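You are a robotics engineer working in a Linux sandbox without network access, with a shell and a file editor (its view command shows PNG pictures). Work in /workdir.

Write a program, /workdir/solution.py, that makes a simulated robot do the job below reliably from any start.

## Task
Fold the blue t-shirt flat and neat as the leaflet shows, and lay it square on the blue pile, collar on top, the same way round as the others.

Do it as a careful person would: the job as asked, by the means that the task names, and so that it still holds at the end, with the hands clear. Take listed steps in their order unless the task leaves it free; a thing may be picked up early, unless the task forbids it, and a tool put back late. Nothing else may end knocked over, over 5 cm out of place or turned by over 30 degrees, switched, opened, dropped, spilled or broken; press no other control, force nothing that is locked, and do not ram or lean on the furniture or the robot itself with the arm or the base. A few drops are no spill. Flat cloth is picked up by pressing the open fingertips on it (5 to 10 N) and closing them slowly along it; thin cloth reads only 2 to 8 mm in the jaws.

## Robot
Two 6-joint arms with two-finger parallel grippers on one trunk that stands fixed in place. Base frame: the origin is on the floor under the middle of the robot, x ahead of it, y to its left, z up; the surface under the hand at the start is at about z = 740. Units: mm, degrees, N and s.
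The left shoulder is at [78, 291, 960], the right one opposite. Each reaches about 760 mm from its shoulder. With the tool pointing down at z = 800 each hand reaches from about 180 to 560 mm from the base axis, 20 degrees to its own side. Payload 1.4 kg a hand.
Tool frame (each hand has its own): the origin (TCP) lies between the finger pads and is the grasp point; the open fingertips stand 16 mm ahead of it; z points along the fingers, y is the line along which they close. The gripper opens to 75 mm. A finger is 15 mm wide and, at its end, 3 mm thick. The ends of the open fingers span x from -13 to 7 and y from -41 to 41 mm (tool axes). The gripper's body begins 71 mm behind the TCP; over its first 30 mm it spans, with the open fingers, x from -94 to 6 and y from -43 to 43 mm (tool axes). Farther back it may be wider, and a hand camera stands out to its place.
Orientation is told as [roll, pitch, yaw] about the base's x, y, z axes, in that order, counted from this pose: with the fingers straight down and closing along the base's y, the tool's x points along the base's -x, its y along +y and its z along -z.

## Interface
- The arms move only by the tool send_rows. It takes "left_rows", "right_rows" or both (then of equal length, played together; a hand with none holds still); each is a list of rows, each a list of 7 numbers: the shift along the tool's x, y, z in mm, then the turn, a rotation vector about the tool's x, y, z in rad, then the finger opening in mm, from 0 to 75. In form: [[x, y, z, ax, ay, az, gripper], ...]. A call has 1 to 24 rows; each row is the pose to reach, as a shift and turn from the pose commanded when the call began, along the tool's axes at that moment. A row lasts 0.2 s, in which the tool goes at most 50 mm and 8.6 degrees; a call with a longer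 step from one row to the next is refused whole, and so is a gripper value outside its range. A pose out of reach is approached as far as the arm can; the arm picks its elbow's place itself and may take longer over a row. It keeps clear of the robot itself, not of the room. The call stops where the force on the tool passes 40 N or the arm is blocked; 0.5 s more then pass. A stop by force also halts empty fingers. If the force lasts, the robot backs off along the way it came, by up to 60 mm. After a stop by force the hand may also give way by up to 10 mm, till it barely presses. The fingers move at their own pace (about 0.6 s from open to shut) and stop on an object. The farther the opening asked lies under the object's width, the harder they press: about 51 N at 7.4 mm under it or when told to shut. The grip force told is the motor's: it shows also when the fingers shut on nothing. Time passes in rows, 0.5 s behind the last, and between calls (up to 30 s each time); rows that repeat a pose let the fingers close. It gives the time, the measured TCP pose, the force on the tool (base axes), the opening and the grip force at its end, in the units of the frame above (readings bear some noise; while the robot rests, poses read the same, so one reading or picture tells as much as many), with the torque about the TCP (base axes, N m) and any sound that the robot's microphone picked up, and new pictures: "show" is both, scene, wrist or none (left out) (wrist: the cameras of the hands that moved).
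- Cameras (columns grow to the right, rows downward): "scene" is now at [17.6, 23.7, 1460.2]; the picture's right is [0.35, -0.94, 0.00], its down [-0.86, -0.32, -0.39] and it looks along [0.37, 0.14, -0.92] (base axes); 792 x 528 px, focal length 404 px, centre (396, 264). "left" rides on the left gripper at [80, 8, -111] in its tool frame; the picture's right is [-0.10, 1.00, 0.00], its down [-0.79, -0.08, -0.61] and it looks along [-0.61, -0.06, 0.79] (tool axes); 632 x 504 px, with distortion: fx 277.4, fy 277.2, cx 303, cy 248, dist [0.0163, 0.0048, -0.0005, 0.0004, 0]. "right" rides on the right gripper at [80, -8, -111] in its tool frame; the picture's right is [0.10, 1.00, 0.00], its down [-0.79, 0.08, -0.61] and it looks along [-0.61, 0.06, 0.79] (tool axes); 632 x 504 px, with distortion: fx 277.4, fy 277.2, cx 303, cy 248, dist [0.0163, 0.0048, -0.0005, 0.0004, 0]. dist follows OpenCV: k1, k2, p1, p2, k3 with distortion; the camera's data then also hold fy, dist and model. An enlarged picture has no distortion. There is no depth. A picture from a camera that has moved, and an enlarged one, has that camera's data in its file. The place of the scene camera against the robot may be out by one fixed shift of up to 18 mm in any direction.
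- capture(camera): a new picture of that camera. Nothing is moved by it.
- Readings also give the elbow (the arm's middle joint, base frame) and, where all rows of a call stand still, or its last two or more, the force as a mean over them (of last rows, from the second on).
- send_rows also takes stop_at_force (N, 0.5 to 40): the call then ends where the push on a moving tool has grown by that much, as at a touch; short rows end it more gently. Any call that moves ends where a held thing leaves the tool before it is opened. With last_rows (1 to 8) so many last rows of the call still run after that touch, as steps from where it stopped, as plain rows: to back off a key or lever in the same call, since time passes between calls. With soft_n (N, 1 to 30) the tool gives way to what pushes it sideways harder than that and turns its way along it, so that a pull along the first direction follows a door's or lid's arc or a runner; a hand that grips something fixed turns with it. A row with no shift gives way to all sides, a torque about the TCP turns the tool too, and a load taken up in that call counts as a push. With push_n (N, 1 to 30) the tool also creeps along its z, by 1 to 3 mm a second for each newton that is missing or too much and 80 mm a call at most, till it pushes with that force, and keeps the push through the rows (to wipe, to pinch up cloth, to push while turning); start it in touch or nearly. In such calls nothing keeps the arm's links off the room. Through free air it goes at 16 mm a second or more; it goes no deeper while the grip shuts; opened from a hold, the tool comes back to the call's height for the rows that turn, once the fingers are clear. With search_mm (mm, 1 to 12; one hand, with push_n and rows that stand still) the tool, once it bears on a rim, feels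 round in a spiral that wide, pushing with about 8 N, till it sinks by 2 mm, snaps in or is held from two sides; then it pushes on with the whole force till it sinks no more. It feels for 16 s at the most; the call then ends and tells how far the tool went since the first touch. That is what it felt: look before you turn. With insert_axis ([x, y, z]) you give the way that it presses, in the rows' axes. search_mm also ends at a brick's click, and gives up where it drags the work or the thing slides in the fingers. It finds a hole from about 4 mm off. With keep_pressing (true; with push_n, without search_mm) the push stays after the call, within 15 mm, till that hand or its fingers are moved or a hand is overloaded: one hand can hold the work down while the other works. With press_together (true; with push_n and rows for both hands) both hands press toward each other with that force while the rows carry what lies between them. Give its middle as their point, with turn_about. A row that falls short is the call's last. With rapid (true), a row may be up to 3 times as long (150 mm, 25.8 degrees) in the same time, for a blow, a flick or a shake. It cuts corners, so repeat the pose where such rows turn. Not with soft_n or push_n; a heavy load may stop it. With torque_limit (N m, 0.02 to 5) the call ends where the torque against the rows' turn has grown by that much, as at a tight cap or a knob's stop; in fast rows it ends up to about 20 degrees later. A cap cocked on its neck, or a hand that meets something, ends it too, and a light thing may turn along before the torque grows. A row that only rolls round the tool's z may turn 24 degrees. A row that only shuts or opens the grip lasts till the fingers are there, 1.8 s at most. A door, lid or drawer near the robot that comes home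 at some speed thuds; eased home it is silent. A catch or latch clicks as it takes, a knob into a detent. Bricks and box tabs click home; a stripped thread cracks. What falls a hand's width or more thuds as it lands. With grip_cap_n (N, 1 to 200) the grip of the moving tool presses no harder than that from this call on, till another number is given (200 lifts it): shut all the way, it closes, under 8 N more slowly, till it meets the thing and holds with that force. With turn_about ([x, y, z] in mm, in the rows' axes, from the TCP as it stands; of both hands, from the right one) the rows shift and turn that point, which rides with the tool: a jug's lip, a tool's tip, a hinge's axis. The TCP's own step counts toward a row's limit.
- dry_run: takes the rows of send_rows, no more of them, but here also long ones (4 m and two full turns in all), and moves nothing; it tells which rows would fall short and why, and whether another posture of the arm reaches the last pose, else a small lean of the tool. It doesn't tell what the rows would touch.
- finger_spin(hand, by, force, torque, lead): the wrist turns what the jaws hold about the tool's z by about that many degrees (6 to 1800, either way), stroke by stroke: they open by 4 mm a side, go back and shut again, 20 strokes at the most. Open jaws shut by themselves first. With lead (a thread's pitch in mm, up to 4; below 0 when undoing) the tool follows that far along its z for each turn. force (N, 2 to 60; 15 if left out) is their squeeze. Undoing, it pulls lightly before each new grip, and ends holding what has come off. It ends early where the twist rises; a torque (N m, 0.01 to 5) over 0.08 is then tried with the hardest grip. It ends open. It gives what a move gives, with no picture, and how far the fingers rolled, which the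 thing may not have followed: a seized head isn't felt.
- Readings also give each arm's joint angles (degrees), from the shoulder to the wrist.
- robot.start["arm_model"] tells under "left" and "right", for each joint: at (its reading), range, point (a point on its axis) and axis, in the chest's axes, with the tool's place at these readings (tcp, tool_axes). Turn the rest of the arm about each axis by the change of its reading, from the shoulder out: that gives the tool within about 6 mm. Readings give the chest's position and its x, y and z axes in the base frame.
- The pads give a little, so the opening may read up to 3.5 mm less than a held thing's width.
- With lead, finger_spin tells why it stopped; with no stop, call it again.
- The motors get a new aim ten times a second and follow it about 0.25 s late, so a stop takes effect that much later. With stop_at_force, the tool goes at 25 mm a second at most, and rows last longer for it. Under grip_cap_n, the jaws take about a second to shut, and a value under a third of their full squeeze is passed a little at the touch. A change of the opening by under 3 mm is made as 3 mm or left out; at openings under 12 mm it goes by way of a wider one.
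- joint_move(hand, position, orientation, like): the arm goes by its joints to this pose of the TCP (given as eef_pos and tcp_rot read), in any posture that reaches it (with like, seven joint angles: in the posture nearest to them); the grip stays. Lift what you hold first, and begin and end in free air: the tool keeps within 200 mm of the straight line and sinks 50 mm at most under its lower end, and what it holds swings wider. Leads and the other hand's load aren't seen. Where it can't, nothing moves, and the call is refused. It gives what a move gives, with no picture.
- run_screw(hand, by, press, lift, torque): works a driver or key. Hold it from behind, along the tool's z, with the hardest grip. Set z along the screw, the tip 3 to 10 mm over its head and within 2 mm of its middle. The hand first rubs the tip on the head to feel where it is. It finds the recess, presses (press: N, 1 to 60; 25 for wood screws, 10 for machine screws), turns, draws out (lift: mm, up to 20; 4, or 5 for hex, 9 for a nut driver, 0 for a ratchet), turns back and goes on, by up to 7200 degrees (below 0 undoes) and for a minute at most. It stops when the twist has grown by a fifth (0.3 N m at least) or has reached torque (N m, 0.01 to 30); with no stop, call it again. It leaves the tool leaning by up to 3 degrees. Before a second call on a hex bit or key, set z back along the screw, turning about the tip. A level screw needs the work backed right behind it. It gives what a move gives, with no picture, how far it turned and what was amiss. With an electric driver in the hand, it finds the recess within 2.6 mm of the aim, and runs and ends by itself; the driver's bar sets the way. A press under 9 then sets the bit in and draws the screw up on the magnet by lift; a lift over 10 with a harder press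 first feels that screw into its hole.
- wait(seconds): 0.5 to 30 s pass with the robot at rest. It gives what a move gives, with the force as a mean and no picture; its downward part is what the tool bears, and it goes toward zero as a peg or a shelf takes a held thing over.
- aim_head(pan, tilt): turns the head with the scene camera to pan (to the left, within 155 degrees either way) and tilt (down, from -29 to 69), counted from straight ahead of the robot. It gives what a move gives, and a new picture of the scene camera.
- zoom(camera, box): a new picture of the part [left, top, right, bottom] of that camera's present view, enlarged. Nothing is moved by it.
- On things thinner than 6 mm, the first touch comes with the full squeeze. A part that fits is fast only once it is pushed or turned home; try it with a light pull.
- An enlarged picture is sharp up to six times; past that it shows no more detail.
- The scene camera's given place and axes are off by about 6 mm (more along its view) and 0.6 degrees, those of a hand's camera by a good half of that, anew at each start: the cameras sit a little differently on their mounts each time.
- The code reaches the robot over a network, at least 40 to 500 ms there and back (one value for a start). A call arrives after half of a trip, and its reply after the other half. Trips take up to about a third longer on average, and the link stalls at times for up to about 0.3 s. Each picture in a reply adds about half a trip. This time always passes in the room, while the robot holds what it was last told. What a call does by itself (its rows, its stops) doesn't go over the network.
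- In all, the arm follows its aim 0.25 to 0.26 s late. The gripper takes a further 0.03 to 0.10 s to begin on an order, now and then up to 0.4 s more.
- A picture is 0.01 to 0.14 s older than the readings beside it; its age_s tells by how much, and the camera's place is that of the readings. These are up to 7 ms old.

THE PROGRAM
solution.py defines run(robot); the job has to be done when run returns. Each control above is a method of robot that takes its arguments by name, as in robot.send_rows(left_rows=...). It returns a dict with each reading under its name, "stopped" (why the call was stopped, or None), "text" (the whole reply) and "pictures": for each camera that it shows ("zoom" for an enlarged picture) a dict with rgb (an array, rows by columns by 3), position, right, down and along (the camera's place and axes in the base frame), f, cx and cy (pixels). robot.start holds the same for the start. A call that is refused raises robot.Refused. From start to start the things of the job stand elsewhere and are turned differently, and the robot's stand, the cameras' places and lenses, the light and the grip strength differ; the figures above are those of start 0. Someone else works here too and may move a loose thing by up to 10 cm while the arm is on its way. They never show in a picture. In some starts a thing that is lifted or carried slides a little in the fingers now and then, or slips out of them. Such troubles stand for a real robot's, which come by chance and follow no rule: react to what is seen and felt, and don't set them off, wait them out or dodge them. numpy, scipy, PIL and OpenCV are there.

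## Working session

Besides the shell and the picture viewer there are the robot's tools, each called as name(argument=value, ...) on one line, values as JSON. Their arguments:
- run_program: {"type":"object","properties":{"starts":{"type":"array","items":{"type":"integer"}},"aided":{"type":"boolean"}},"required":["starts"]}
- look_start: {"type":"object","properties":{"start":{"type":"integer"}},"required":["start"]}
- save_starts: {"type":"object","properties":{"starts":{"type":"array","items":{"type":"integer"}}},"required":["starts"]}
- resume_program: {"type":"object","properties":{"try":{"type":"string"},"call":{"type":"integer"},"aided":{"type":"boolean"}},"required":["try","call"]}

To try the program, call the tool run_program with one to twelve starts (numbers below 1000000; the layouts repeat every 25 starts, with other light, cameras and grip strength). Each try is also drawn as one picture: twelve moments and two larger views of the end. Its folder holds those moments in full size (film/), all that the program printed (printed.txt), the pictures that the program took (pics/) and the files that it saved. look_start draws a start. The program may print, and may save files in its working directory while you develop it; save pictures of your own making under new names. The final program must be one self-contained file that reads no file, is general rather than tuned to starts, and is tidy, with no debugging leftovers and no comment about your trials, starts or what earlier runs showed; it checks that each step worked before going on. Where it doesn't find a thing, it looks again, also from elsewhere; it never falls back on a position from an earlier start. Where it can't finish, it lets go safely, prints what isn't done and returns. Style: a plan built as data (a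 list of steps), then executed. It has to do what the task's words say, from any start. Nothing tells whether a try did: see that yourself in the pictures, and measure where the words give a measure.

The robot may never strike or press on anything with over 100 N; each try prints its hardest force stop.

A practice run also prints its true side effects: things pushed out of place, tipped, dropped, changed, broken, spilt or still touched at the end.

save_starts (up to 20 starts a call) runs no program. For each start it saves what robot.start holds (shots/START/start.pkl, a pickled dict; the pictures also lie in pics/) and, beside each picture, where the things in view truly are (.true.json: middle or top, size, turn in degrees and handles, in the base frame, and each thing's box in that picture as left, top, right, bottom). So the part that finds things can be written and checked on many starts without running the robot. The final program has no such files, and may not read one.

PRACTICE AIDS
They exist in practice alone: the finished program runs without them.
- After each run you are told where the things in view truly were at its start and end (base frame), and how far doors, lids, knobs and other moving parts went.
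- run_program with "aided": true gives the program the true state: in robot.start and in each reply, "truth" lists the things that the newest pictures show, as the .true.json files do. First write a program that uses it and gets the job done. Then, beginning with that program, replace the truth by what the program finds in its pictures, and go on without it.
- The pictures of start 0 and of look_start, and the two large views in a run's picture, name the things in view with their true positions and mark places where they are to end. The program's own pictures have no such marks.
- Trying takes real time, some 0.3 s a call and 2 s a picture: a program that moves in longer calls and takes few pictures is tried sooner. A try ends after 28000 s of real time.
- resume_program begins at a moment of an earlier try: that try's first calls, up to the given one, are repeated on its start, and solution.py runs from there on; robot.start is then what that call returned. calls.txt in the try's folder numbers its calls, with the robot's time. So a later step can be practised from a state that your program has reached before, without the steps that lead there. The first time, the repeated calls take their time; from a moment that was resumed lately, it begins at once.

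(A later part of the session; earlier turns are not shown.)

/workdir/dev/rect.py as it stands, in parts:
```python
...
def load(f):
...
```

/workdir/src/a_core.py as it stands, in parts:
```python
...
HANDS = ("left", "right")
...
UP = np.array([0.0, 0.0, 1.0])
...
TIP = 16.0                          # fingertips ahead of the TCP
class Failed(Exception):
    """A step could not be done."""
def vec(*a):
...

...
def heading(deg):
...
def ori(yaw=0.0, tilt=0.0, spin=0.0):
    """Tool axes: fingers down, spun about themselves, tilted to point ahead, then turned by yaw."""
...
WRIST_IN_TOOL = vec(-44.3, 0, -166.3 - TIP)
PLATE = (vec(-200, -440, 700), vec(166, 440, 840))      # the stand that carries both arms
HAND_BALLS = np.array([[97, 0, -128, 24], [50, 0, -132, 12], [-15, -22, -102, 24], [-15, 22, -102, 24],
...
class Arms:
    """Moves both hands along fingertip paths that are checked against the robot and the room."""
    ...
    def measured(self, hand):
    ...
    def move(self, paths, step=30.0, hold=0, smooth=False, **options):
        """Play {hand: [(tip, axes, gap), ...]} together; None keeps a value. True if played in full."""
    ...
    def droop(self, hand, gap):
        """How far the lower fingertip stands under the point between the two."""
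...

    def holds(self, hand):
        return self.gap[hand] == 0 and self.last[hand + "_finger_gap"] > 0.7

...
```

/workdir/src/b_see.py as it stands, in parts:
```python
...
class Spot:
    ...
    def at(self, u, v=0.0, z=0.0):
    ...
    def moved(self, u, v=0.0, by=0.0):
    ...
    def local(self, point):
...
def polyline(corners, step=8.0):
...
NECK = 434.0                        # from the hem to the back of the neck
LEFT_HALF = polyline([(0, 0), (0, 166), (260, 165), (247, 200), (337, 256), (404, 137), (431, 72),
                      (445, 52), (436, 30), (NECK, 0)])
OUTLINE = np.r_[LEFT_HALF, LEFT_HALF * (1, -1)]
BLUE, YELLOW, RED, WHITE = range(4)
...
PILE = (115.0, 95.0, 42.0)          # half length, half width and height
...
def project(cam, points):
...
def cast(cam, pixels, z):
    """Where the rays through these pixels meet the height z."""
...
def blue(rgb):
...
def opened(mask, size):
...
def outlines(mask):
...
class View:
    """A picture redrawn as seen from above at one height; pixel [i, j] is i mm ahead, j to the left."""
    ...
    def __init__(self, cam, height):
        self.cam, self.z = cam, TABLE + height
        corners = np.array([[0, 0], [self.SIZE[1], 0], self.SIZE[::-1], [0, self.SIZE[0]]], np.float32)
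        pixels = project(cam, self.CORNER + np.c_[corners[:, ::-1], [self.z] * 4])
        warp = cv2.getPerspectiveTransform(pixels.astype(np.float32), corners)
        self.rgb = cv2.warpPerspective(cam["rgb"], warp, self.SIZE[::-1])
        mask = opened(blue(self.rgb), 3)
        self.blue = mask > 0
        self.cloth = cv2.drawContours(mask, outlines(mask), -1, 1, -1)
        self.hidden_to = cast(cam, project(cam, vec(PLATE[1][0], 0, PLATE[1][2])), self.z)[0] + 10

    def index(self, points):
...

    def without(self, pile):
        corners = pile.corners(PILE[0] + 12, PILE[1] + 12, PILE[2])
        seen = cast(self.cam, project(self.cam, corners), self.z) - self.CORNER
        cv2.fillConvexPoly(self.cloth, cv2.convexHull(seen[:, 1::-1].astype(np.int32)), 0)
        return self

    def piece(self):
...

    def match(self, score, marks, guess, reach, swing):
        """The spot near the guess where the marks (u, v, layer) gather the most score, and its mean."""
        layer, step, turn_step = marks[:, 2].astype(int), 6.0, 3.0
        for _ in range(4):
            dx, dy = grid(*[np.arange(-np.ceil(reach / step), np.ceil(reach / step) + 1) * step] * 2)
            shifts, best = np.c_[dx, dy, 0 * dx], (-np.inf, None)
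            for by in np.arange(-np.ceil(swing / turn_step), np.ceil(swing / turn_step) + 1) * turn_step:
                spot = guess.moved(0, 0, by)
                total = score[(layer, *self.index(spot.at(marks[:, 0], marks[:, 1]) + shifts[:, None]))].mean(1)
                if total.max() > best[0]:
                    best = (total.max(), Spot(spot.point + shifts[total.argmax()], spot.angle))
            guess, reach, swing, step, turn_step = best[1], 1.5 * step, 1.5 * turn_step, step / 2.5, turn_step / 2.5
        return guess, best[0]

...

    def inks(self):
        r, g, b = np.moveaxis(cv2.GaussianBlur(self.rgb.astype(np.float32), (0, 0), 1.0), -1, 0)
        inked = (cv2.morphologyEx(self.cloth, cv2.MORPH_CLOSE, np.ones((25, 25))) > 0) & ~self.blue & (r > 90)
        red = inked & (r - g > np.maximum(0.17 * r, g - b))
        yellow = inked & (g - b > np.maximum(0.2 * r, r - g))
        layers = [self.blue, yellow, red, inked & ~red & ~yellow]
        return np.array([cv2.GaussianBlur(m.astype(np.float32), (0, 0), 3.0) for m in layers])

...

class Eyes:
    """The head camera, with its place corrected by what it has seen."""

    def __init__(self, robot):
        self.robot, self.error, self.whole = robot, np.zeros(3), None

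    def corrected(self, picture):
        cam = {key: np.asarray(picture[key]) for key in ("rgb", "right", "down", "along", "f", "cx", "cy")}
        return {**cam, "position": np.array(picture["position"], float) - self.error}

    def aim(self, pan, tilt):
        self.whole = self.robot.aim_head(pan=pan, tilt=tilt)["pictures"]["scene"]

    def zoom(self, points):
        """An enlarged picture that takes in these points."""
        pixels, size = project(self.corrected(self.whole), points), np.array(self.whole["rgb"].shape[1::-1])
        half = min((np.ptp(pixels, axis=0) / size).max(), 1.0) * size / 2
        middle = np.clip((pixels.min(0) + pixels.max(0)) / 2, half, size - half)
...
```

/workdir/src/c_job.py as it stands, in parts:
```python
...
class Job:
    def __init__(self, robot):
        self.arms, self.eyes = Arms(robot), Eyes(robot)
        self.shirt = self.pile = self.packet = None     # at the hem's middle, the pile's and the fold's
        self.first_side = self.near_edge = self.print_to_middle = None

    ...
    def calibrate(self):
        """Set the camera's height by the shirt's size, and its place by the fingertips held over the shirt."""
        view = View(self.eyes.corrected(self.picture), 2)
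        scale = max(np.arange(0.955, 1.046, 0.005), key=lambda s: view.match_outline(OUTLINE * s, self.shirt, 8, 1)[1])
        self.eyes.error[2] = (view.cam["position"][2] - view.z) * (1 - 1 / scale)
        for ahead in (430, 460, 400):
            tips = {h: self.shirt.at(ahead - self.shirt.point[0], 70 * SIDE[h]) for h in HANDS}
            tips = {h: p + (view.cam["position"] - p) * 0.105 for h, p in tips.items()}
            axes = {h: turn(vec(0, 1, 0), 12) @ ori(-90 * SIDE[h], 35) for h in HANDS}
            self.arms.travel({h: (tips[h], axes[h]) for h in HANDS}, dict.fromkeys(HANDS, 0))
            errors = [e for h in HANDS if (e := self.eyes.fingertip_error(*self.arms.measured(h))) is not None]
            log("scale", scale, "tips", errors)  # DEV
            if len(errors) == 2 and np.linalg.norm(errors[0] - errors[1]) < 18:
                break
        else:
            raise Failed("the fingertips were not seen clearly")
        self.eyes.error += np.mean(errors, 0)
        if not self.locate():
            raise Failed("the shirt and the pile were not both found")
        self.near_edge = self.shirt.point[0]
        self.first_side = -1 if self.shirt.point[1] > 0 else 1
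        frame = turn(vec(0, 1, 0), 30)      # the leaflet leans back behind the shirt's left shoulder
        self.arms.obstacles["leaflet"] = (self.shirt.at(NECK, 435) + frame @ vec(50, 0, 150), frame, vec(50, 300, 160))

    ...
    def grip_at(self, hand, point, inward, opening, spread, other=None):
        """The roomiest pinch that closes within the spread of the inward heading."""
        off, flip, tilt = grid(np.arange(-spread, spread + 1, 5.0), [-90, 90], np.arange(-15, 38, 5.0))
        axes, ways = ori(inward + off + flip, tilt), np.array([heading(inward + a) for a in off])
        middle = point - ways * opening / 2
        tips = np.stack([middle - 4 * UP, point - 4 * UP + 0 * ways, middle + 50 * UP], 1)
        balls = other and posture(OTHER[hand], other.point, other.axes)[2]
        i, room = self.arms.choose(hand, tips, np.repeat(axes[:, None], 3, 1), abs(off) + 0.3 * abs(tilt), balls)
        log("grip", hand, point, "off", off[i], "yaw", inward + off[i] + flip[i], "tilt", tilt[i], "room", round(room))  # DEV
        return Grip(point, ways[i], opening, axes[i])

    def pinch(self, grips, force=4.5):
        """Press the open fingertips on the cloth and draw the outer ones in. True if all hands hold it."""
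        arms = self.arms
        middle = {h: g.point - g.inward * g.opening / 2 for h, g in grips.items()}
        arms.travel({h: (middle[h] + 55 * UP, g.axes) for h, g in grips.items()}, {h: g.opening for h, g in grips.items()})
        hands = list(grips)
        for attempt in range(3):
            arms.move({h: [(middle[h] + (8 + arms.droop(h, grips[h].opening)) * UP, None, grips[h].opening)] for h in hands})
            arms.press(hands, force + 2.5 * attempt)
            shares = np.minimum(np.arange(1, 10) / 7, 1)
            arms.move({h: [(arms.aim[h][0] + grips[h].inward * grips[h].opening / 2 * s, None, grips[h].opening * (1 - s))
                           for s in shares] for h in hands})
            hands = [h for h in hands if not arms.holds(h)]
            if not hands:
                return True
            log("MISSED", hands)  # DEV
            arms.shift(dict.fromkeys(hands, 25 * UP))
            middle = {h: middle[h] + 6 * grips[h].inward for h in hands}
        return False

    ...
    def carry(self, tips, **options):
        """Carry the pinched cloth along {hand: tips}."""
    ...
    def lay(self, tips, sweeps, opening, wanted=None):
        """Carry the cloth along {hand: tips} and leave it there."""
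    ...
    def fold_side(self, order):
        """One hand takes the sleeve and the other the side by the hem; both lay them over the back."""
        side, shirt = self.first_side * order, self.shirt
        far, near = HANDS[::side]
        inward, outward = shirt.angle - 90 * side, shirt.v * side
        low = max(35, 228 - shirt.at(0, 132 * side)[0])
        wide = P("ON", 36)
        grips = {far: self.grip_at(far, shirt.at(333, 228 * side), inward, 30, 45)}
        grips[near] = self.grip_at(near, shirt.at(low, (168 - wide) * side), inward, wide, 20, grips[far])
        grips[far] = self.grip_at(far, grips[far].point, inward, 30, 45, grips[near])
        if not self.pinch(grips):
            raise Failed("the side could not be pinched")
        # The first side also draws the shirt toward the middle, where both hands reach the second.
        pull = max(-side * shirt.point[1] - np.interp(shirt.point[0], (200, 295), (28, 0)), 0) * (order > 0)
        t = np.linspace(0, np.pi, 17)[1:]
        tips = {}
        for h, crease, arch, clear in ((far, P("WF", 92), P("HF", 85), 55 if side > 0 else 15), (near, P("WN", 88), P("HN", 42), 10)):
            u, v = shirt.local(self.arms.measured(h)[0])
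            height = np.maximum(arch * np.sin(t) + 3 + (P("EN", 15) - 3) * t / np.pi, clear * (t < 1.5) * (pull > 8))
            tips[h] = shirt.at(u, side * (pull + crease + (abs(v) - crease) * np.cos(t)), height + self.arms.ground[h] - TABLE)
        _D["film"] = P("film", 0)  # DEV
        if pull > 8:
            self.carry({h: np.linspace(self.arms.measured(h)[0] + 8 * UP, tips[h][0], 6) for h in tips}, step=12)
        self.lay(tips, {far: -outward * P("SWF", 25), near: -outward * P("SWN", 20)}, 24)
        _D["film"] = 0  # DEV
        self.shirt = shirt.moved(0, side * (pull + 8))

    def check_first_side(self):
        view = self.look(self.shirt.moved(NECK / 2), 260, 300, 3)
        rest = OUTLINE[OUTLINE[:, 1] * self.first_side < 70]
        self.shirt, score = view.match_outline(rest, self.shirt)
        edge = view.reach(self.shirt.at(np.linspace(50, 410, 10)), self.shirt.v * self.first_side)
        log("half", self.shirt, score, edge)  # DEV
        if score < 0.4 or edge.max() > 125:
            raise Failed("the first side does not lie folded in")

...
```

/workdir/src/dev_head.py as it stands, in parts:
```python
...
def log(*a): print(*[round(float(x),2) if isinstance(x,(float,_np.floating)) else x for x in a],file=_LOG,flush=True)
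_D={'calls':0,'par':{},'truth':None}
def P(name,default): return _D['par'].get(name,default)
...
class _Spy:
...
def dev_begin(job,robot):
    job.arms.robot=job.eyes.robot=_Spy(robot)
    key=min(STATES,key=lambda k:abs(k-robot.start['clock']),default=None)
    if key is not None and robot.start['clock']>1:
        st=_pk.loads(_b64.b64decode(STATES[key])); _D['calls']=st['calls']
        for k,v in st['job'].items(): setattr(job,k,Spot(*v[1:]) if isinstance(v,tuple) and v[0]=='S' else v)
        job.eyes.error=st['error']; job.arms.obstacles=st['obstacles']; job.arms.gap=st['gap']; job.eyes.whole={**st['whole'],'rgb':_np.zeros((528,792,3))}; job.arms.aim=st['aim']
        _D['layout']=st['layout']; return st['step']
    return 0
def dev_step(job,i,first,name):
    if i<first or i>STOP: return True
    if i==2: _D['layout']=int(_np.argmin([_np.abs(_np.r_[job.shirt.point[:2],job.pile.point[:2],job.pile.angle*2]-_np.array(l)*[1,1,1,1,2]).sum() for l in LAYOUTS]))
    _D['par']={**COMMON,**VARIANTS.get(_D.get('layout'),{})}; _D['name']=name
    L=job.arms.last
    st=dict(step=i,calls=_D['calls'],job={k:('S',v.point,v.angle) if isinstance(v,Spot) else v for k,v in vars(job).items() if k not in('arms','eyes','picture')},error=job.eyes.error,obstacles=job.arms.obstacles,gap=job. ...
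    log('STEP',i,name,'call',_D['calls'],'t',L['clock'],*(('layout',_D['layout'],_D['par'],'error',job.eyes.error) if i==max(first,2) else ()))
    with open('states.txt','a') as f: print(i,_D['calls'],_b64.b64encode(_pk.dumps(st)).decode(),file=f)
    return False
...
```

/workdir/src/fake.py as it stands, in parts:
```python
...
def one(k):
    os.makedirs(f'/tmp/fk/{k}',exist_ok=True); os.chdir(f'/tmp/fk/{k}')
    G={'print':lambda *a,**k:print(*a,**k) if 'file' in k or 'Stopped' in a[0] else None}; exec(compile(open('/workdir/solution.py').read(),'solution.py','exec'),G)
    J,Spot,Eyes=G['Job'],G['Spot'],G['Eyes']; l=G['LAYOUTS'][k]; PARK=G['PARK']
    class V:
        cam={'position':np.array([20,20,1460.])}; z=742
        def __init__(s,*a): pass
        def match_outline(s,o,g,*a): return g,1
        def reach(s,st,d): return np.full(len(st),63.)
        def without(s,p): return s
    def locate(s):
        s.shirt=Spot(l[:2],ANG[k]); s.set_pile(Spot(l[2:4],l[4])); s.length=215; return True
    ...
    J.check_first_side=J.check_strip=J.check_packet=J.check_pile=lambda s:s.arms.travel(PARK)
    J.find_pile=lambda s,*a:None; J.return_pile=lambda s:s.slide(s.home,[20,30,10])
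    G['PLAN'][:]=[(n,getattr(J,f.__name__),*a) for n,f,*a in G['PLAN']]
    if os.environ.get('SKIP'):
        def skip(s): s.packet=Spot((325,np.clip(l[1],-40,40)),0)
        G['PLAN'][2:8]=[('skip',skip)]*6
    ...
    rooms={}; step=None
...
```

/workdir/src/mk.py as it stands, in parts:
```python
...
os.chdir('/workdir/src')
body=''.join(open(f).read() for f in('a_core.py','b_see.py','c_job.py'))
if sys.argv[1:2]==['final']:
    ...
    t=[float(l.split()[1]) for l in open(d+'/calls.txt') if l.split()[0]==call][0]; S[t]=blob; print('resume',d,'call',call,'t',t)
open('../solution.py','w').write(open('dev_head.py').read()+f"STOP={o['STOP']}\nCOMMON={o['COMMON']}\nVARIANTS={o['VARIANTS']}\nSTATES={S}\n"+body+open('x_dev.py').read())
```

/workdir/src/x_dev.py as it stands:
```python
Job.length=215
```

View /workdir/pics/m.png

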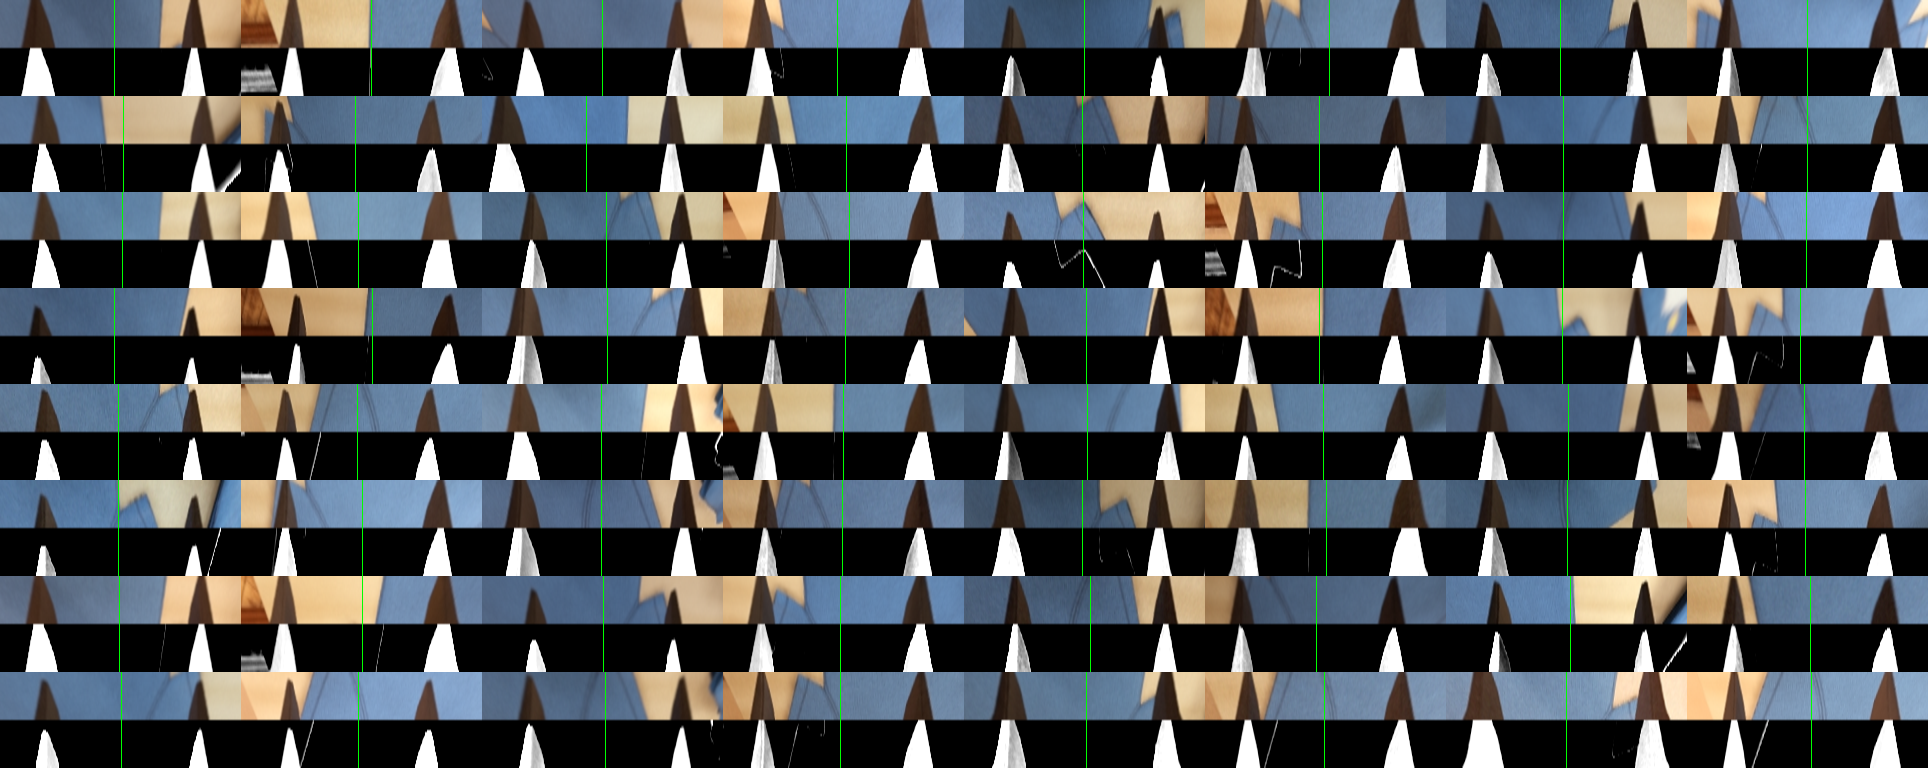

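```bash
cd /workdir/src && cp -r ../src ../src_bak1 && python3 - <<'E'
s=open('b_see.py').read()
s=s.replace('''        corners = np.array([[0, 0], [self.SIZE[1], 0], self.SIZE[::-1], [0, self.SIZE[0]]], np.float32)
        pixels = project(cam, self.CORNER + np.c_[corners[:, ::-1], [self.z] * 4])
        warp = cv2.getPerspectiveTransform(pixels.astype(np.float32), corners)
        self.rgb = cv2.warpPerspective(cam["rgb"], warp, self.SIZE[::-1])
''','''        lens = np.array([[cam["f"], 0, cam["cx"]], [0, cam["f"], cam["cy"]], [0, 0, 1]], float)
        plane = np.c_[vec(0, 1, 0), vec(1, 0, 0), self.CORNER + self.z * UP - cam["position"]]
        warp = lens @ np.array([cam["right"], cam["down"], cam["along"]]) @ plane
        self.rgb = cv2.warpPerspective(cam["rgb"], warp, self.SIZE[::-1], flags=cv2.INTER_LINEAR | cv2.WARP_INVERSE_MAP)
''')
s=s.replace('''    def inks(self):''','''    def match_edge(self, edge, guess, hidden):
        """The spot at which this stretch of the outline has cloth on its right and none on its left."""
        along = np.gradient(edge, axis=0)
        out = along[:, ::-1] * (-1, 1) / np.linalg.norm(along, axis=1, keepdims=True) * np.sign(edge[:, 1:].mean())
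        marks = np.concatenate([np.c_[edge + depth * out, np.full(len(edge), depth > 0)] for depth in (-7, -4, -1.5, 1.5, 4, 7)])
        cloth = cv2.GaussianBlur(self.blue.astype(np.float32), (0, 0), 1.5)
        cv2.fillConvexPoly(cloth, self.shadow(hidden), 0.5)
        in_view = np.tile(cloth[self.index(guess.at(*edge.T))] != 0.5, 6)
        return self.match(np.array([cloth, 1 - cloth]), marks[in_view], guess, 24, 0, 0)

    def inks(self):''')
s=s.replace('''    def without(self, pile):
        corners = pile.corners(PILE[0] + 12, PILE[1] + 12, PILE[2])
        seen = cast(self.cam, project(self.cam, corners), self.z) - self.CORNER
        cv2.fillConvexPoly(self.cloth, cv2.convexHull(seen[:, 1::-1].astype(np.int32)), 0)
        return self
''','''    def shadow(self, corners):
        """The part of the view that a body with these corners covers."""
        seen = cast(self.cam, project(self.cam, corners), self.z) - self.CORNER
        return cv2.convexHull(seen[:, 1::-1].astype(np.int32))

    def without(self, pile):
        cv2.fillConvexPoly(self.cloth, self.shadow(pile.corners(PILE[0] + 12, PILE[1] + 12, PILE[2])), 0)
        return self
''')
s=s.replace('''    def match(self, score, marks, guess, reach, swing):''','''    def match(self, score, marks, guess, reach, swing, turn_step=3.0):''')
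s=s.replace('''        layer, step, turn_step = marks[:, 2].astype(int), 6.0, 3.0
''','''        layer, step = marks[:, 2].astype(int), 6.0
''')
s=s.replace('''            for by in np.arange(-np.ceil(swing / turn_step), np.ceil(swing / turn_step) + 1) * turn_step:
''','''            for by in np.arange(-swing, swing + 1e-6, turn_step or 1):
''')
s=s.replace("1.5 * step, 1.5 * turn_step, step / 2.5","1.5 * step, 1.6 * turn_step, step / 2.5")
s=s.replace('''class Eyes:
    """The head camera, with its place corrected by what it has seen."""

    def __init__(self, robot):
        self.robot, self.error, self.whole = robot, np.zeros(3), None

    def corrected(self, picture):
        cam = {key: np.asarray(picture[key]) for key in ("rgb", "right", "down", "along", "f", "cx", "cy")}
        return {**cam, "position": np.array(picture["position"], float) - self.error}
''','''def camera(picture, error=0.0):
    cam = {key: np.asarray(picture[key]) for key in ("rgb", "right", "down", "along", "f", "cx", "cy")}
    return {**cam, "position": np.array(picture["position"], float) - error}


def mount_error(cam, tip, axes, gap):
    """How far, along the tool's axes, a hand's camera sees its own open fingers from where they are."""
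    across, back = np.meshgrid(np.arange(-62, 62.1, 0.5), np.arange(-20, 36.1, 0.5))
    pixels = project(cam, tip + np.stack([7 + 0 * back, across, -back], -1) @ axes.T)
    patch = cv2.remap(cam["rgb"], pixels.astype(np.float32), None, cv2.INTER_LINEAR)
    level = np.where(blue(patch), 255.0, patch.max(-1))
    dark = np.clip(2.6 - level / max(np.percentile(level, 3), 20), 0, 1)
    fingers = (abs(abs(across) - gap / 2 - 1.5) < 0.8 + 0.22 * back) & (back > 0)
    score = cv2.matchTemplate(dark.astype(np.float32), fingers[24:-24, 24:-24].astype(np.float32), cv2.TM_CCOEFF_NORMED)
    row, column = np.unravel_index(score.argmax(), score.shape)
    log("mount", (column - 24) / 2, (24 - row) / 2, score.max())  # DEV
    return vec(0, column - 24, 24 - row) / 2 * (score.max() > 0.5)


class Eyes:
    """The cameras, with their places corrected by where they see the fingers."""

    def __init__(self, robot, arms):
        self.robot, self.arms, self.error, self.whole = robot, arms, np.zeros(3), None
        self.mounts = {h: mount_error(camera(robot.start["pictures"][h]), *arms.measured(h), arms.gap[h]) for h in HANDS}

    def corrected(self, picture):
        return camera(picture, self.error)

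    def edge_near(self, hand, edge, guess):
        """Where the hand's latest picture shows this stretch of the shirt's outline."""
        tip, axes = self.arms.measured(hand)
        half = self.arms.gap[hand] / 2
        body = [(8, side * y, z) for side in (1, -1) for y, z in ((half + 5, 2), (half + 30, -55), (60, -75))]
        view = View(camera(self.arms.last["pictures"][hand], axes @ self.mounts[hand]), 3)
        return view.match_edge(edge, guess, tip + np.array(body) @ axes.T)
''')
s=s.replace('''LEFT_HALF = polyline([(0, 0), (0, 166), (260, 165), (247, 200), (337, 256), (404, 137), (431, 72),
                      (445, 52), (436, 30), (NECK, 0)])
''','''LEFT_HALF = polyline([(0, 0), (0, 166), (260, 165), (247, 200), (337, 256), (404, 137), (431, 72),
                      (445, 52), (436, 30), (NECK, 0)], 4)
''').replace("OUTLINE = np.r_[LEFT_HALF, LEFT_HALF * (1, -1)]","OUTLINE = np.r_[LEFT_HALF, LEFT_HALF * (1, -1)][::2]")
open('b_see.py','w').write(s)

s=open('c_job.py').read()
s=s.replace("self.arms, self.eyes = Arms(robot), Eyes(robot)","self.arms = Arms(robot)\n        self.eyes = Eyes(robot, self.arms)")
s=s.replace("errors[1]) < 18:","errors[1]) < 28:")
s=s.replace("np.arange(-15, 38, 5.0))\n        axes, ways = ori(inward + off + flip, tilt), np.array([heading(inward + a) for a in off])\n",
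"""np.arange(-35, 38, 5.0))
        axes, ways = ori(inward + off + flip, tilt), np.array([heading(inward + a) for a in off])
        eye = axes @ CAMERA_IN_TOOL     # the stand must not hide the fingertips from the hand's camera
        blind = point[0] - 18 + eye[:, 0] * np.minimum(85 / eye[:, 2], 1) < PLATE[1][0] - 8
""").replace("abs(off) + 0.3 * abs(tilt), balls)","abs(off) + 0.3 * abs(tilt) + 500 * blind, balls)")
s=s.replace('''    def pinch(self, grips, force=4.5):''','''    def sighted(self, hand, grip):
        """The grip, moved to where the hand's own camera shows the flat shirt's edge."""
        u, v = self.shirt.local(grip.point)
        edge = LEFT_HALF[np.linalg.norm(LEFT_HALF - (u, abs(v)), axis=1) < 115] * (1, np.sign(v))
        seen, score = self.eyes.edge_near(hand, edge[abs(edge[:, 1]) > 105], self.shirt)
        log("sighted", hand, np.array(self.shirt.local(seen.point)), score)  # DEV
        if score < 0.7:
            return grip
        return grip._replace(point=seen.at(u, v))

    def pinch(self, grips, force=4.5, sight=False):''')
s=s.replace('''        hands = list(grips)
        for attempt in range(3):
            arms.move({h: [(middle[h] + (8 + arms.droop(h, grips[h].opening)) * UP, None, grips[h].opening)] for h in hands})
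''','''        hands = list(grips)
        if sight:
            arms.move({h: [(middle[h] + 18 * UP, None, None)] for h in hands}, show="wrist")
            middle = {h: self.sighted(h, g).point - g.inward * g.opening / 2 for h, g in grips.items()}
        for attempt in range(3):
            arms.move({h: [(middle[h] + (z + arms.droop(h, grips[h].opening)) * UP, None, grips[h].opening) for z in (18, 9)]
                       for h in hands})
''')
a=s.index("        low = max(35, 228"); b=s.index("    def check_first_side")
s=s[:a]+'''        low = max(P("UN", 20), 190 - shirt.at(0, 132 * side)[0])
        wide = P("ON", 34)
        grips = {far: self.grip_at(far, shirt.at(P("UF", 330), P("VF", 226) * side), inward, P("OF", 30), 45)}
        grips[near] = self.grip_at(near, shirt.at(low, (P("VN", 167) - wide) * side), inward, wide, 20, grips[far])
        grips[far] = self.grip_at(far, grips[far].point, inward, P("OF", 30), 45, grips[near])
        if not self.pinch(grips, P("PF", 5.5), sight=True):
            raise Failed("the side could not be pinched")
        # The first side also draws the shirt toward the middle, where both hands reach the second.
        pull = max(-side * shirt.point[1] - np.interp(shirt.point[0], (200, 295), (28, 0)), 0) * (order > 0)
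        t = np.linspace(0, np.pi, P("N", 24) + 1)[1:]
        tips = {}
        for h, way, arch, clear in ((far, P("DF", 266), P("HF", 115), 55 if side > 0 else 15), (near, P("DN", 70), P("HN", 38), 10)):
            height = np.maximum(arch * np.sin(t) + 3 + (P("EN", 15) - 3) * t / np.pi, clear * (t < 1.5) * (pull > 8))
            start = self.arms.measured(h)[0] * (1, 1, 0) + self.arms.ground[h] * UP
            tips[h] = start + np.outer(pull + way / 2 * (np.cos(t) - 1), outward) + np.outer(height, UP)
        _D["film"] = P("film", 0)  # DEV
        if pull > 8:
            self.carry({h: np.linspace(self.arms.measured(h)[0] + 8 * UP, tips[h][0], 6) for h in tips}, step=12)
        self.lay(tips, {far: -outward * P("SWF", 25), near: -outward * P("SWN", 20)}, 24)
        _D["film"] = 0  # DEV
        self.shirt = shirt.moved(0, side * (pull + 8))

'''+s[b:]
open('c_job.py','w').write(s)
s=open('a_core.py').read()
s=s.replace("PLATE = (","CAMERA_IN_TOOL = vec(80, 0, -111 - TIP)\nPLATE = (")
s=s.replace("return self.gap[hand] == 0 and self.last[hand + \"_finger_gap\"] > 0.7","return self.gap[hand] == 0 and self.last[hand + \"_finger_gap\"] > least").replace("def holds(self, hand):","def holds(self, hand, least=0.3):")
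open('a_core.py','w').write(s)
s=open('c_job.py').read()
s=s.replace("hands = [h for h in hands if not arms.holds(h)]","hands = [h for h in hands if not arms.holds(h, 1.3 - 0.4 * attempt)]")
s=s.replace("middle = {h: middle[h] + 6 * grips[h].inward for h in hands}","middle = {h: middle[h] + 4 * grips[h].inward for h in hands}")
open('c_job.py','w').write(s)
s=open('dev_head.py').read()
s=s.replace("job.eyes.error=st['error'];","job.eyes.error=st['error']; job.eyes.mounts=st.get('mounts',job.eyes.mounts);").replace("error=job.eyes.error,obstacles","error=job.eyes.error,mounts=job.eyes.mounts,obstacles")
s=s.replace("    job.arms.robot=job.eyes.robot=_Spy(robot)\n","    job.arms.robot=job.eyes.robot=_Spy(robot)\n")
open('dev_head.py','w').write(s)
s=open('b_see.py').read()
s=s.replace('''        self.mounts = {h: mount_error(''','''        if robot.start["clock"] > 1: self.mounts = None; return  # DEV
        self.mounts = {h: mount_error(''')
open('b_see.py','w').write(s)
s=open('fake.py').read()
s=s.replace("J.find_pile=lambda","J.sighted=lambda s,h,g:g; J.find_pile=lambda")
open('fake.py','w').write(s)
E
cat ../dev/fake.py | head -60; python3 mk.py STOP=5 && python3 fake.py && grep -h mount /tmp/fk/*/log.txt | tr '\n' ';'
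```

```text
import pickle,json,numpy as np,sys
from scipy.spatial.transform import Rotation as Ro
D=np.diag([-1.,1,-1])
class Fake:
    class Refused(Exception): pass
    def __init__(s,k,G):
        s.G=G; s.start=pickle.load(open(f'/workdir/shots/{k}/start.pkl','rb'))
        s.T=[t for c in['scene','left','right'] for t in json.load(open(f'/workdir/shots/{k}/pics/000_{c}.true.json'))['things']]
        s.start['truth']=s.T; s.t=0; s.gap={h:75 for h in('left','right')}; s.bad={}
        s.c={h:(np.array(s.start[h+'_eef_pos']),Ro.from_euler('xyz',s.start[h+'_tcp_rot'],degrees=True).as_matrix()@D) for h in('left','right')}
    def rep(s):
        r=dict(s.start); r['text']=''; r['clock']=round(s.t,1)
        for h,(p,R) in s.c.items():
            pen=max(0,742-(p+16*R[:,2])[2]); r[h+'_eef_pos']=list(p+[0,0,pen*.8]); r[h+'_tcp_rot']=list(Ro.from_matrix(R@D).as_euler('xyz',degrees=True))
            r[h+'_force']=[0,0,round(pen*1.3,1)]; r[h+'_finger_gap']=max(3,s.gap[h]); r[h+'_mean force']=r[h+'_force']
        return r
    def send_rows(s,left_rows=None,right_rows=None,**k):
        c0=dict(s.c); rows={h:r for h,r in(('left',left_rows),('right',right_rows)) if r}; n=len(list(rows.values())[0]); assert n<=24
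        for i in range(n):
            for h,r in rows.items():
                p0,R0=c0[h]; p=p0+R0@r[i][:3]; R=R0@Ro.from_rotvec(r[i][3:6]).as_matrix()
                assert np.linalg.norm(p-s.c[h][0])<=50 and s.G['angle_between'](R,s.c[h][1])<=8.6,(np.linalg.norm(p-s.c[h][0]),s.G['angle_between'](R,s.c[h][1]))
                s.c[h]=(p,R); s.gap[h]=r[i][6]
            P={h:s.G['posture'](h,p+16*R[:,2],R) for h,(p,R) in s.c.items()}; rad=s.G['RADII']
            chk={'arms':s.G['arm_gap'](P['left'][2],P['right'][2])-5}
            for h in P:
                chk[h+' joint']=P[h][1]; chk[h+' plate']=(s.G['box_gap'](P[h][2][8:],*s.G['PLATE'])-rad[8:]).min()-5; chk[h+' table']=(P[h][2][8:-1,2]-rad[8:-1]).min()-740
            for a,v in chk.items():
                if v<0: k=(a,int(s.t//10)*10); s.bad[k]=min(s.bad.get(k,0),round(float(v),1))
            s.t+=.2
        s.t+=.9; return s.rep()
    def __getattr__(s,n): return lambda *a,**k: s.rep()
if __name__=='__main__':
    G={}; exec(compile(open('/workdir/solution.py').read(),'solution.py','exec'),G)
    for k in sys.argv[1:]:
        f=Fake(k,G); import time; t=time.time()
        try: G['run'](f)
        except G['Failed'] as e: print('Failed',e)
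        print('start',k,'sim t',round(f.t),'cpu',round(time.time()-t,1),f.bad)
0 t 73 cpu 1 {} {}
1 t 67 cpu 1 {} {}
2 t 65 cpu 1 {} {}
3 t 67 cpu 1 {} {}
4 t 72 cpu 1 {} {}
5 t 69 cpu 1 {} {}
6 t 65 cpu 1 {} {}
7 t 73 cpu 1 {} {'2course': -1.0}
8 t 68 cpu 1 {} {}
9 t 65 cpu 1 {} {}
10 t 72 cpu 1 {} {}
11 t 67 cpu 1 {} {}
12 t 68 cpu 1 {} {}
13 t 65 cpu 1 {} {}
14 t 69 cpu 1 {} {}
15 t 67 cpu 1 {} {'2course': -1.0}
16 t 66 cpu 1 {} {}
17 t 67 cpu 1 {} {}
18 t 68 cpu 1 {} {}
19 t 68 cpu 1 {} {}
20 t 68 cpu 1 {} {}
21 t 66 cpu 1 {} {}
22 t 67 cpu 1 {} {}
23 t 67 cpu 1 {} {}
24 t 69 cpu 1 {} {}
mount -2.5 2.5 0.87;mount 4.5 3.0 0.87;mount 0.0 -6.0 0.73;mount -3.0 6.5 0.91;mount -2.5 -11.5 0.58;mount -1.5 0.0 0.81;mount -1.5 -7.5 0.76;mount -0.5 7.0 0.92;mount -3.0 -12.0 0.82;mount 5.5 -5.5 0.75;mount 3.5 -0.5 0.66;mount 1.5 -10.5 0.67;mount 1.0 -11.0 0.65;mount -3.0 -4.5 0.69;mount -2.0 -11.5 0.67;mount -3.5 2.0 0.86;mount -1.0 -12.0 0.65;mount -2.0 -12.0 0.54;mount 0.5 2.5 0.82;mount 0.0 2.5 0.91;mount 2.5 0.0 0.86;mount -1.0 -1.5 0.92;mount 1.5 1.5 0.93;mount -1.0 7.0 0.88;mount 0.0 -12.0 0.65;mount 2.5 8.0 0.86;mount 0.0 -10.0 0.72;mount 0.5 1.0 0.88;mount 1.0 1.5 0.78;mount -0.5 0.0 0.87;mount -1.0 2.5 0.79;mount 0.0 4.5 0.72;mount 1.0 3.5 0.89;mount -1.0 -3.5 0.86;mount 1.0 0.5 0.81;mount 0.5 4.5 0.84;mount -2.5 -9.0 0.71;mount -0.5 2.5 0.89;mount 2.0 1.0 0.87;mount -3.0 -4.0 0.78;mount -5.5 -2.0 0.68;mount 1.5 2.5 0.92;mount -1.0 -0.5 0.77;mount -3.0 -3.0 0.75;mount -0.5 3.0 0.9;mount -0.5 0.0 0.77;mount 1.0 1.0 0.93;mount -1.5 4.5 0.76;mount 2.0 -8.5 0.7;mount 3.0 2.0 0.8;
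```

```bash
cd /workdir/src && python3 - <<'E'
s=open('b_see.py').read()
a=s.index("def mount_error("); b=s.index("class Eyes:")
s=s[:a]+'''def mount_error(cam, tip, axes, gap, reach=30):
    """By how many pixels a hand's camera shows its own open fingers off their place."""
    fingers = np.zeros(cam["rgb"].shape[:2], np.float32)
    for side in (1, -1):
        corners = [(x, side * (gap / 2 + y), z) for x, y, z in ((-8, 0, 0), (7, 0, 0), (7, 3, 0), (9, 9, -26), (-12, 0, -26))]
        cv2.fillConvexPoly(fingers, cv2.convexHull(project(cam, tip + np.array(corners) @ axes.T).astype(np.int32)), 1)
    left, top, width, height = cv2.boundingRect(fingers.astype(np.uint8))
    fingers = fingers[top - 15:top + height - 6, left - 10:left + width + 10]
    seen = cam["rgb"][top - 15 - reach:top + height - 6 + reach, left - 10 - reach:left + width + 10 + reach]
    level = np.where(blue(seen), 255.0, seen.max(-1))
    dark = np.clip(2.6 - level / max(np.percentile(level, 3), 20), 0, 1)
    _, score, _, place = cv2.minMaxLoc(cv2.matchTemplate(dark.astype(np.float32), fingers, cv2.TM_CCOEFF_NORMED))
    log("mount", np.array(place) - reach, score)  # DEV
    return (vec(*place) - reach) * (score > 0.5)


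'''+s[b:]
s=s.replace('''        view = View(camera(self.arms.last["pictures"][hand], axes @ self.mounts[hand]), 3)
        return view.match_edge(''','''        cam = camera(self.arms.last["pictures"][hand])
        cam["cx"], cam["cy"] = self.mounts[hand] + (cam["cx"], cam["cy"])
        return View(cam, 3).match_edge(''')
open('b_see.py','w').write(s)
E
python3 mk.py STOP=5; cd /tmp/w; cat > t2.py <<'E'
import pickle,sys,glob
exec(open('/workdir/solution.py').read())
class R: start=None
D=[]
for k in list(range(25))+[26,28,30,36,41,46,51]:
  S=pickle.load(open(f'/workdir/shots/{k}/start.pkl','rb')); R.start=S; A=Arms(R); E=Eyes(R,A)
  for h in HANDS:
    c=camera(S['pictures'][h]); tip,ax=A.measured(h); im=c['rgb'].copy()
    px=project(c,tip+np.array([[7,39,0],[7,-39,0]])@ax.T)+E.mounts[h]
    for p in px: cv2.circle(im,tuple(p.astype(int)),2,(0,255,0),-1)
    D.append(im[170:260,185:425])
cv2.imwrite('/workdir/pics/m.png',np.vstack([np.hstack(D[i:i+8]) for i in range(0,64,8)])[:,:,::-1])
E
python3 t2.py; tr '\n' ';' < log.txt | sed 's/mount//g'
```

```text
 [-5  3] 0.69; [10  4] 0.68; [ 1 11] 0.69; [-5  2] 0.7; [ 2 16] 0.66; [6 4] 0.68; [-5 13] 0.68; [1 3] 0.67; [3 3] 0.64; [-6  9] 0.69; [-14  -2] 0.61; [4 5] 0.68; [-1  9] 0.7; [-5  9] 0.7; [-1  3] 0.67; [1 0] 0.63; [2 5] 0.67; [-2 -3] 0.67; [ 5 10] 0.69; [7 8] 0.68; [ 0 18] 0.69; [-3  6] 0.68; [-1 13] 0.68; [0 1] 0.7; [-5 15] 0.61; [11 11] 0.66; [ 7 -6] 0.61; [ 3 13] 0.69; [ 3 13] 0.69; [-5 10] 0.69; [-4 14] 0.68; [-6  4] 0.69; [-1 14] 0.69; [-3 17] 0.66; [-1  1] 0.67; [1 4] 0.69; [4 2] 0.62; [-2  7] 0.67; [4 4] 0.68; [-2  3] 0.69; [-1 15] 0.65; [1 7] 0.69; [ 1 -1] 0.65; [-1  7] 0.7; [-1  6] 0.68; [ 2 -4] 0.67; [2 6] 0.7; [-2  9] 0.68; [0 1] 0.65; [2 1] 0.67; [ 1 23] 0.66; [-3  3] 0.67; [ 7 10] 0.69; [-8  9] 0.69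; [ 4 13] 0.64; [3 9] 0.68; [ 3 10] 0.66; [-1 21] 0.64; [ 4 10] 0.69; [-2  4] 0.66; [4 2] 0.69; [0 6] 0.7; [ 0 -8] 0.66; [4 7] 0.68;
```

View /workdir/pics/m.png

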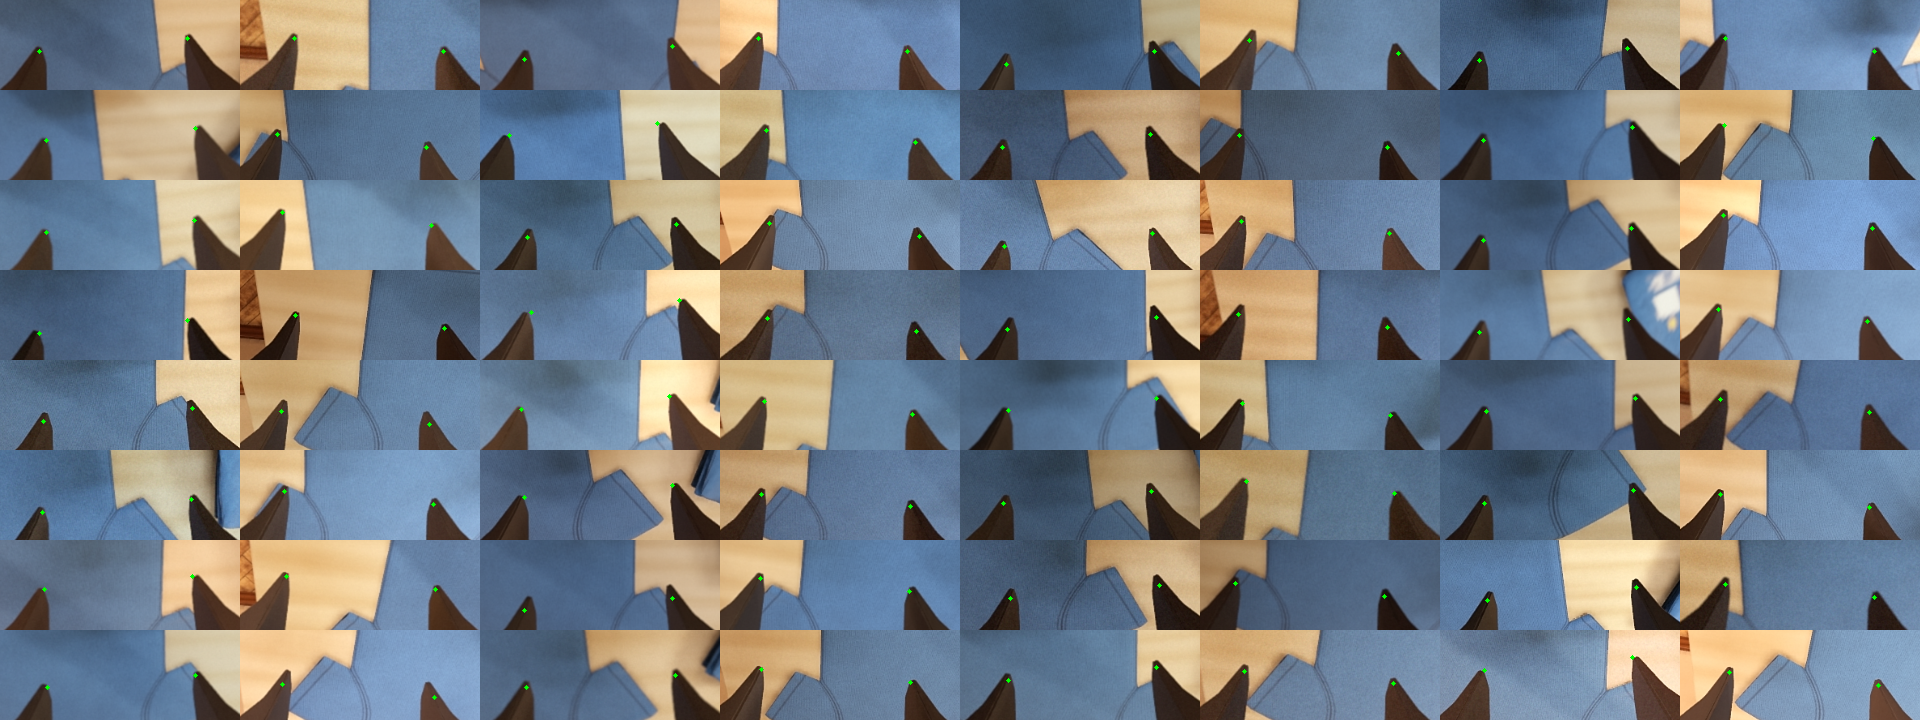

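```bash
cd /tmp/w; cat > t3.py <<'E'
import pickle,sys,glob
src=open('/workdir/solution.py').read()
Ss=[pickle.load(open(f'/workdir/shots/{k}/start.pkl','rb')) for k in range(25)]
class R: start=None
for w in(12,14,16,18):
 for xi in(-8,-13):
  G={}; exec(src.replace('(9, 9, -26)',f'(9, {w}, -26)').replace('(-8, 0, 0)',f'({xi}, 0, 0)'),G); out=[]; G['log']=lambda n,p,s:out.append([*p,s])
  for S in Ss: R.start=S; G['Eyes'](R,G['Arms'](R))
  out=G['np'].array(out); print(w,xi,out.mean(0)*[1,1,100],out.std(0)*[1,1,100],out[:,2].min())
E
python3 t3.py
```

```text
12 -8 [ 0.2 10.7 65.9] [4.3 5.8 2. ] 0.6034088134765625
12 -13 [ 0.1 10.2 65.2] [4.3 5.8 2.5] 0.5835672616958618
14 -8 [ 0.2 13.3 65.1] [4.3 5.9 1.9] 0.5971972346305847
14 -13 [ 0.1 12.7 64.3] [4.3 5.9 2.3] 0.5836156010627747
16 -8 [ 0.1 15.8 64.1] [4.3 6.  1.9] 0.5906376242637634
16 -13 [-0.  15.2 63.3] [4.4 5.9 2.3] 0.5754646062850952
18 -8 [ 0.1 18.  63.4] [4.5 6.3 1.8] 0.5846685171127319
18 -13 [-0.  17.4 62.5] [4.4 6.2 2.1] 0.5713853240013123
```

```bash
cd /workdir/src && python3 - <<'E'
s=open('b_see.py').read()
a=s.index("def mount_error("); b=s.index("class Eyes:")
s=s[:a]+'''def mount_error(cam, tip, axes, gap, reach=28):
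    """By how many pixels a hand's camera shows its own open fingertips off their place."""
    errors = []
    for side in (1, -1):
        place = project(cam, tip + axes @ vec(7, side * (gap / 2 + 1.5), 0))
        column, row = place.astype(int) - reach
        seen = cam["rgb"][row:row + 3 * reach, column:column + 2 * reach]
        level = np.where(blue(seen), 255, seen.max(-1))
        dark = opened(level < 2 * max(np.percentile(level, 8), 25), 3)
        finger = max(outlines(dark), key=cv2.contourArea, default=np.zeros((1, 1, 2)))[:, 0]
        errors.append(finger[finger[:, 1] < finger[:, 1].min() + 2].mean(0) + (column, row) - place)
    log("mount", *errors)  # DEV
    return np.mean(errors, 0) * (np.linalg.norm(errors[0] - errors[1]) < 14)


'''+s[b:]
open('b_see.py','w').write(s)
E
python3 mk.py STOP=5; cd /tmp/w; python3 t2.py; tr '\n' ';' < log.txt | sed 's/mount//g'
```

```text
 [-3.6 -0.1] [-6.3 -0.8]; [10.2  0.1] [ 8.9 -0.4]; [-0.4  2. ] [1.1 3.2]; [-5.3 -2.8] [-5.6 -4.1]; [-0.4  7. ] [1.8 6.3]; [ 2.3 -4.9] [ 8.8 -6.5]; [-6.8  4.1] [-5.   5.5]; [2.7 0.6] [-1.8 -0.4]; [6.2 1.3] [-0.4  1.9]; [-5.3  4.2] [-6.8  5.2]; [-9.3 -1.9] [-18.8  -0.5]; [5.  1.4] [2.  0.3]; [-2.5  1.9] [-0.4  2. ]; [-5.7  3.7] [-4.5  2.3]; [-0.6 -2. ] [-1.7 -2. ]; [4.7 0. ] [-3.5 -1.3]; [4.4 1.3] [-0.8  2.5]; [ 1.3 -4.8] [-4.1 -6. ]; [3.2 3.6] [5.9 2.9]; [ 4.6 -0.2] [ 8.4 -0.7]; [-0.1 13.2] [-2.2 13.4]; [-2.4  1.5] [-2.8  1.2]; [-0.3  9.1] [-3.6  8.8]; [-0.4 -3.2] [ 0.2 -4.4]; [-1. 14.] [-9.5 14.1]; [11.2  7.7] [10.4  7.5]; [10.8 -5.8] [ 1.4 -5.6]; [1.3 3.9] [5.5 4.2]; [-0.2  2.8] [5.1 2.3]; [-7.9  0.7] [-2.8  0.9]; [-6.   3.5] [-2.2  4. ]; [-6.5 -0.6] [-6.6 -1. ]; [-3.4  6.4] [0.  5.8]; [-7.4  5. ] [-0.6  5.6]; [ 2.5 -1.1] [-3.8 -1.2]; [1.5 0.3] [-1.6 -0.2]; [7.3 0.4] [0.6 0.5];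 [0.3 4.5] [-4.6  4.1]; [4.8 0.9] [1.3 1.2]; [-3.  -2.8] [ 0.6 -5.2]; [ 0.8 11.9] [-3.8 11.3]; [1.9 1.8] [0.7 0.8]; [ 3.7 -1.9] [-3.7 -2.3]; [-1.   1.4] [-1.6  2.1]; [-3.6 -0.8] [ 1.  -1.7]; [ 4.6 -5.5] [-1.  -6.2]; [ 1.7 -0.6] [ 1.9 -1.3]; [0. 5.] [-3.5  4.6]; [4.2 1. ] [-4.2  0.1]; [ 3.6 -1.9] [ 0.3 -3. ]; [-2.8 11.1] [ 4.9 10.4]; [-0.5  0.4] [-4.1 -1. ]; [4. 1.] [7.4 1.4]; [-7.4  4. ] [-9.2  2.7]; [3.1 5.9] [5.  6.3]; [4.4 5. ] [2.2 2.8]; [5.2 7.1] [-0.6  7.4]; [-7.5  7. ] [3.2 6.9]; [4.4 6.2] [3.1 4.5]; [0.6 2.4] [-5.2  0.5]; [ 2.6 -4.4] [ 2.3 -4.2]; [-0.6  0.6] [-0.   0.3]; [ 3.7 -8.4] [-3.8 -7.1]; [3.5 1.6] [4.  1.6];
```

```bash
cd /workdir/src && python3 mk.py STOP=5 'VARIANTS={k:v for ks,v in [((2,1,22),dict(N=16)),((19,3,8),dict(N=44)),((7,11,15),dict(N=24,HF=138,HN=45)),((9,16,24),dict(N=44,HF=85,HN=30))] for k in ks}' && python3 fake.py 2 19
```

```text
2 t 63 cpu 1 {} {}
19 t 78 cpu 1 {} {}
```

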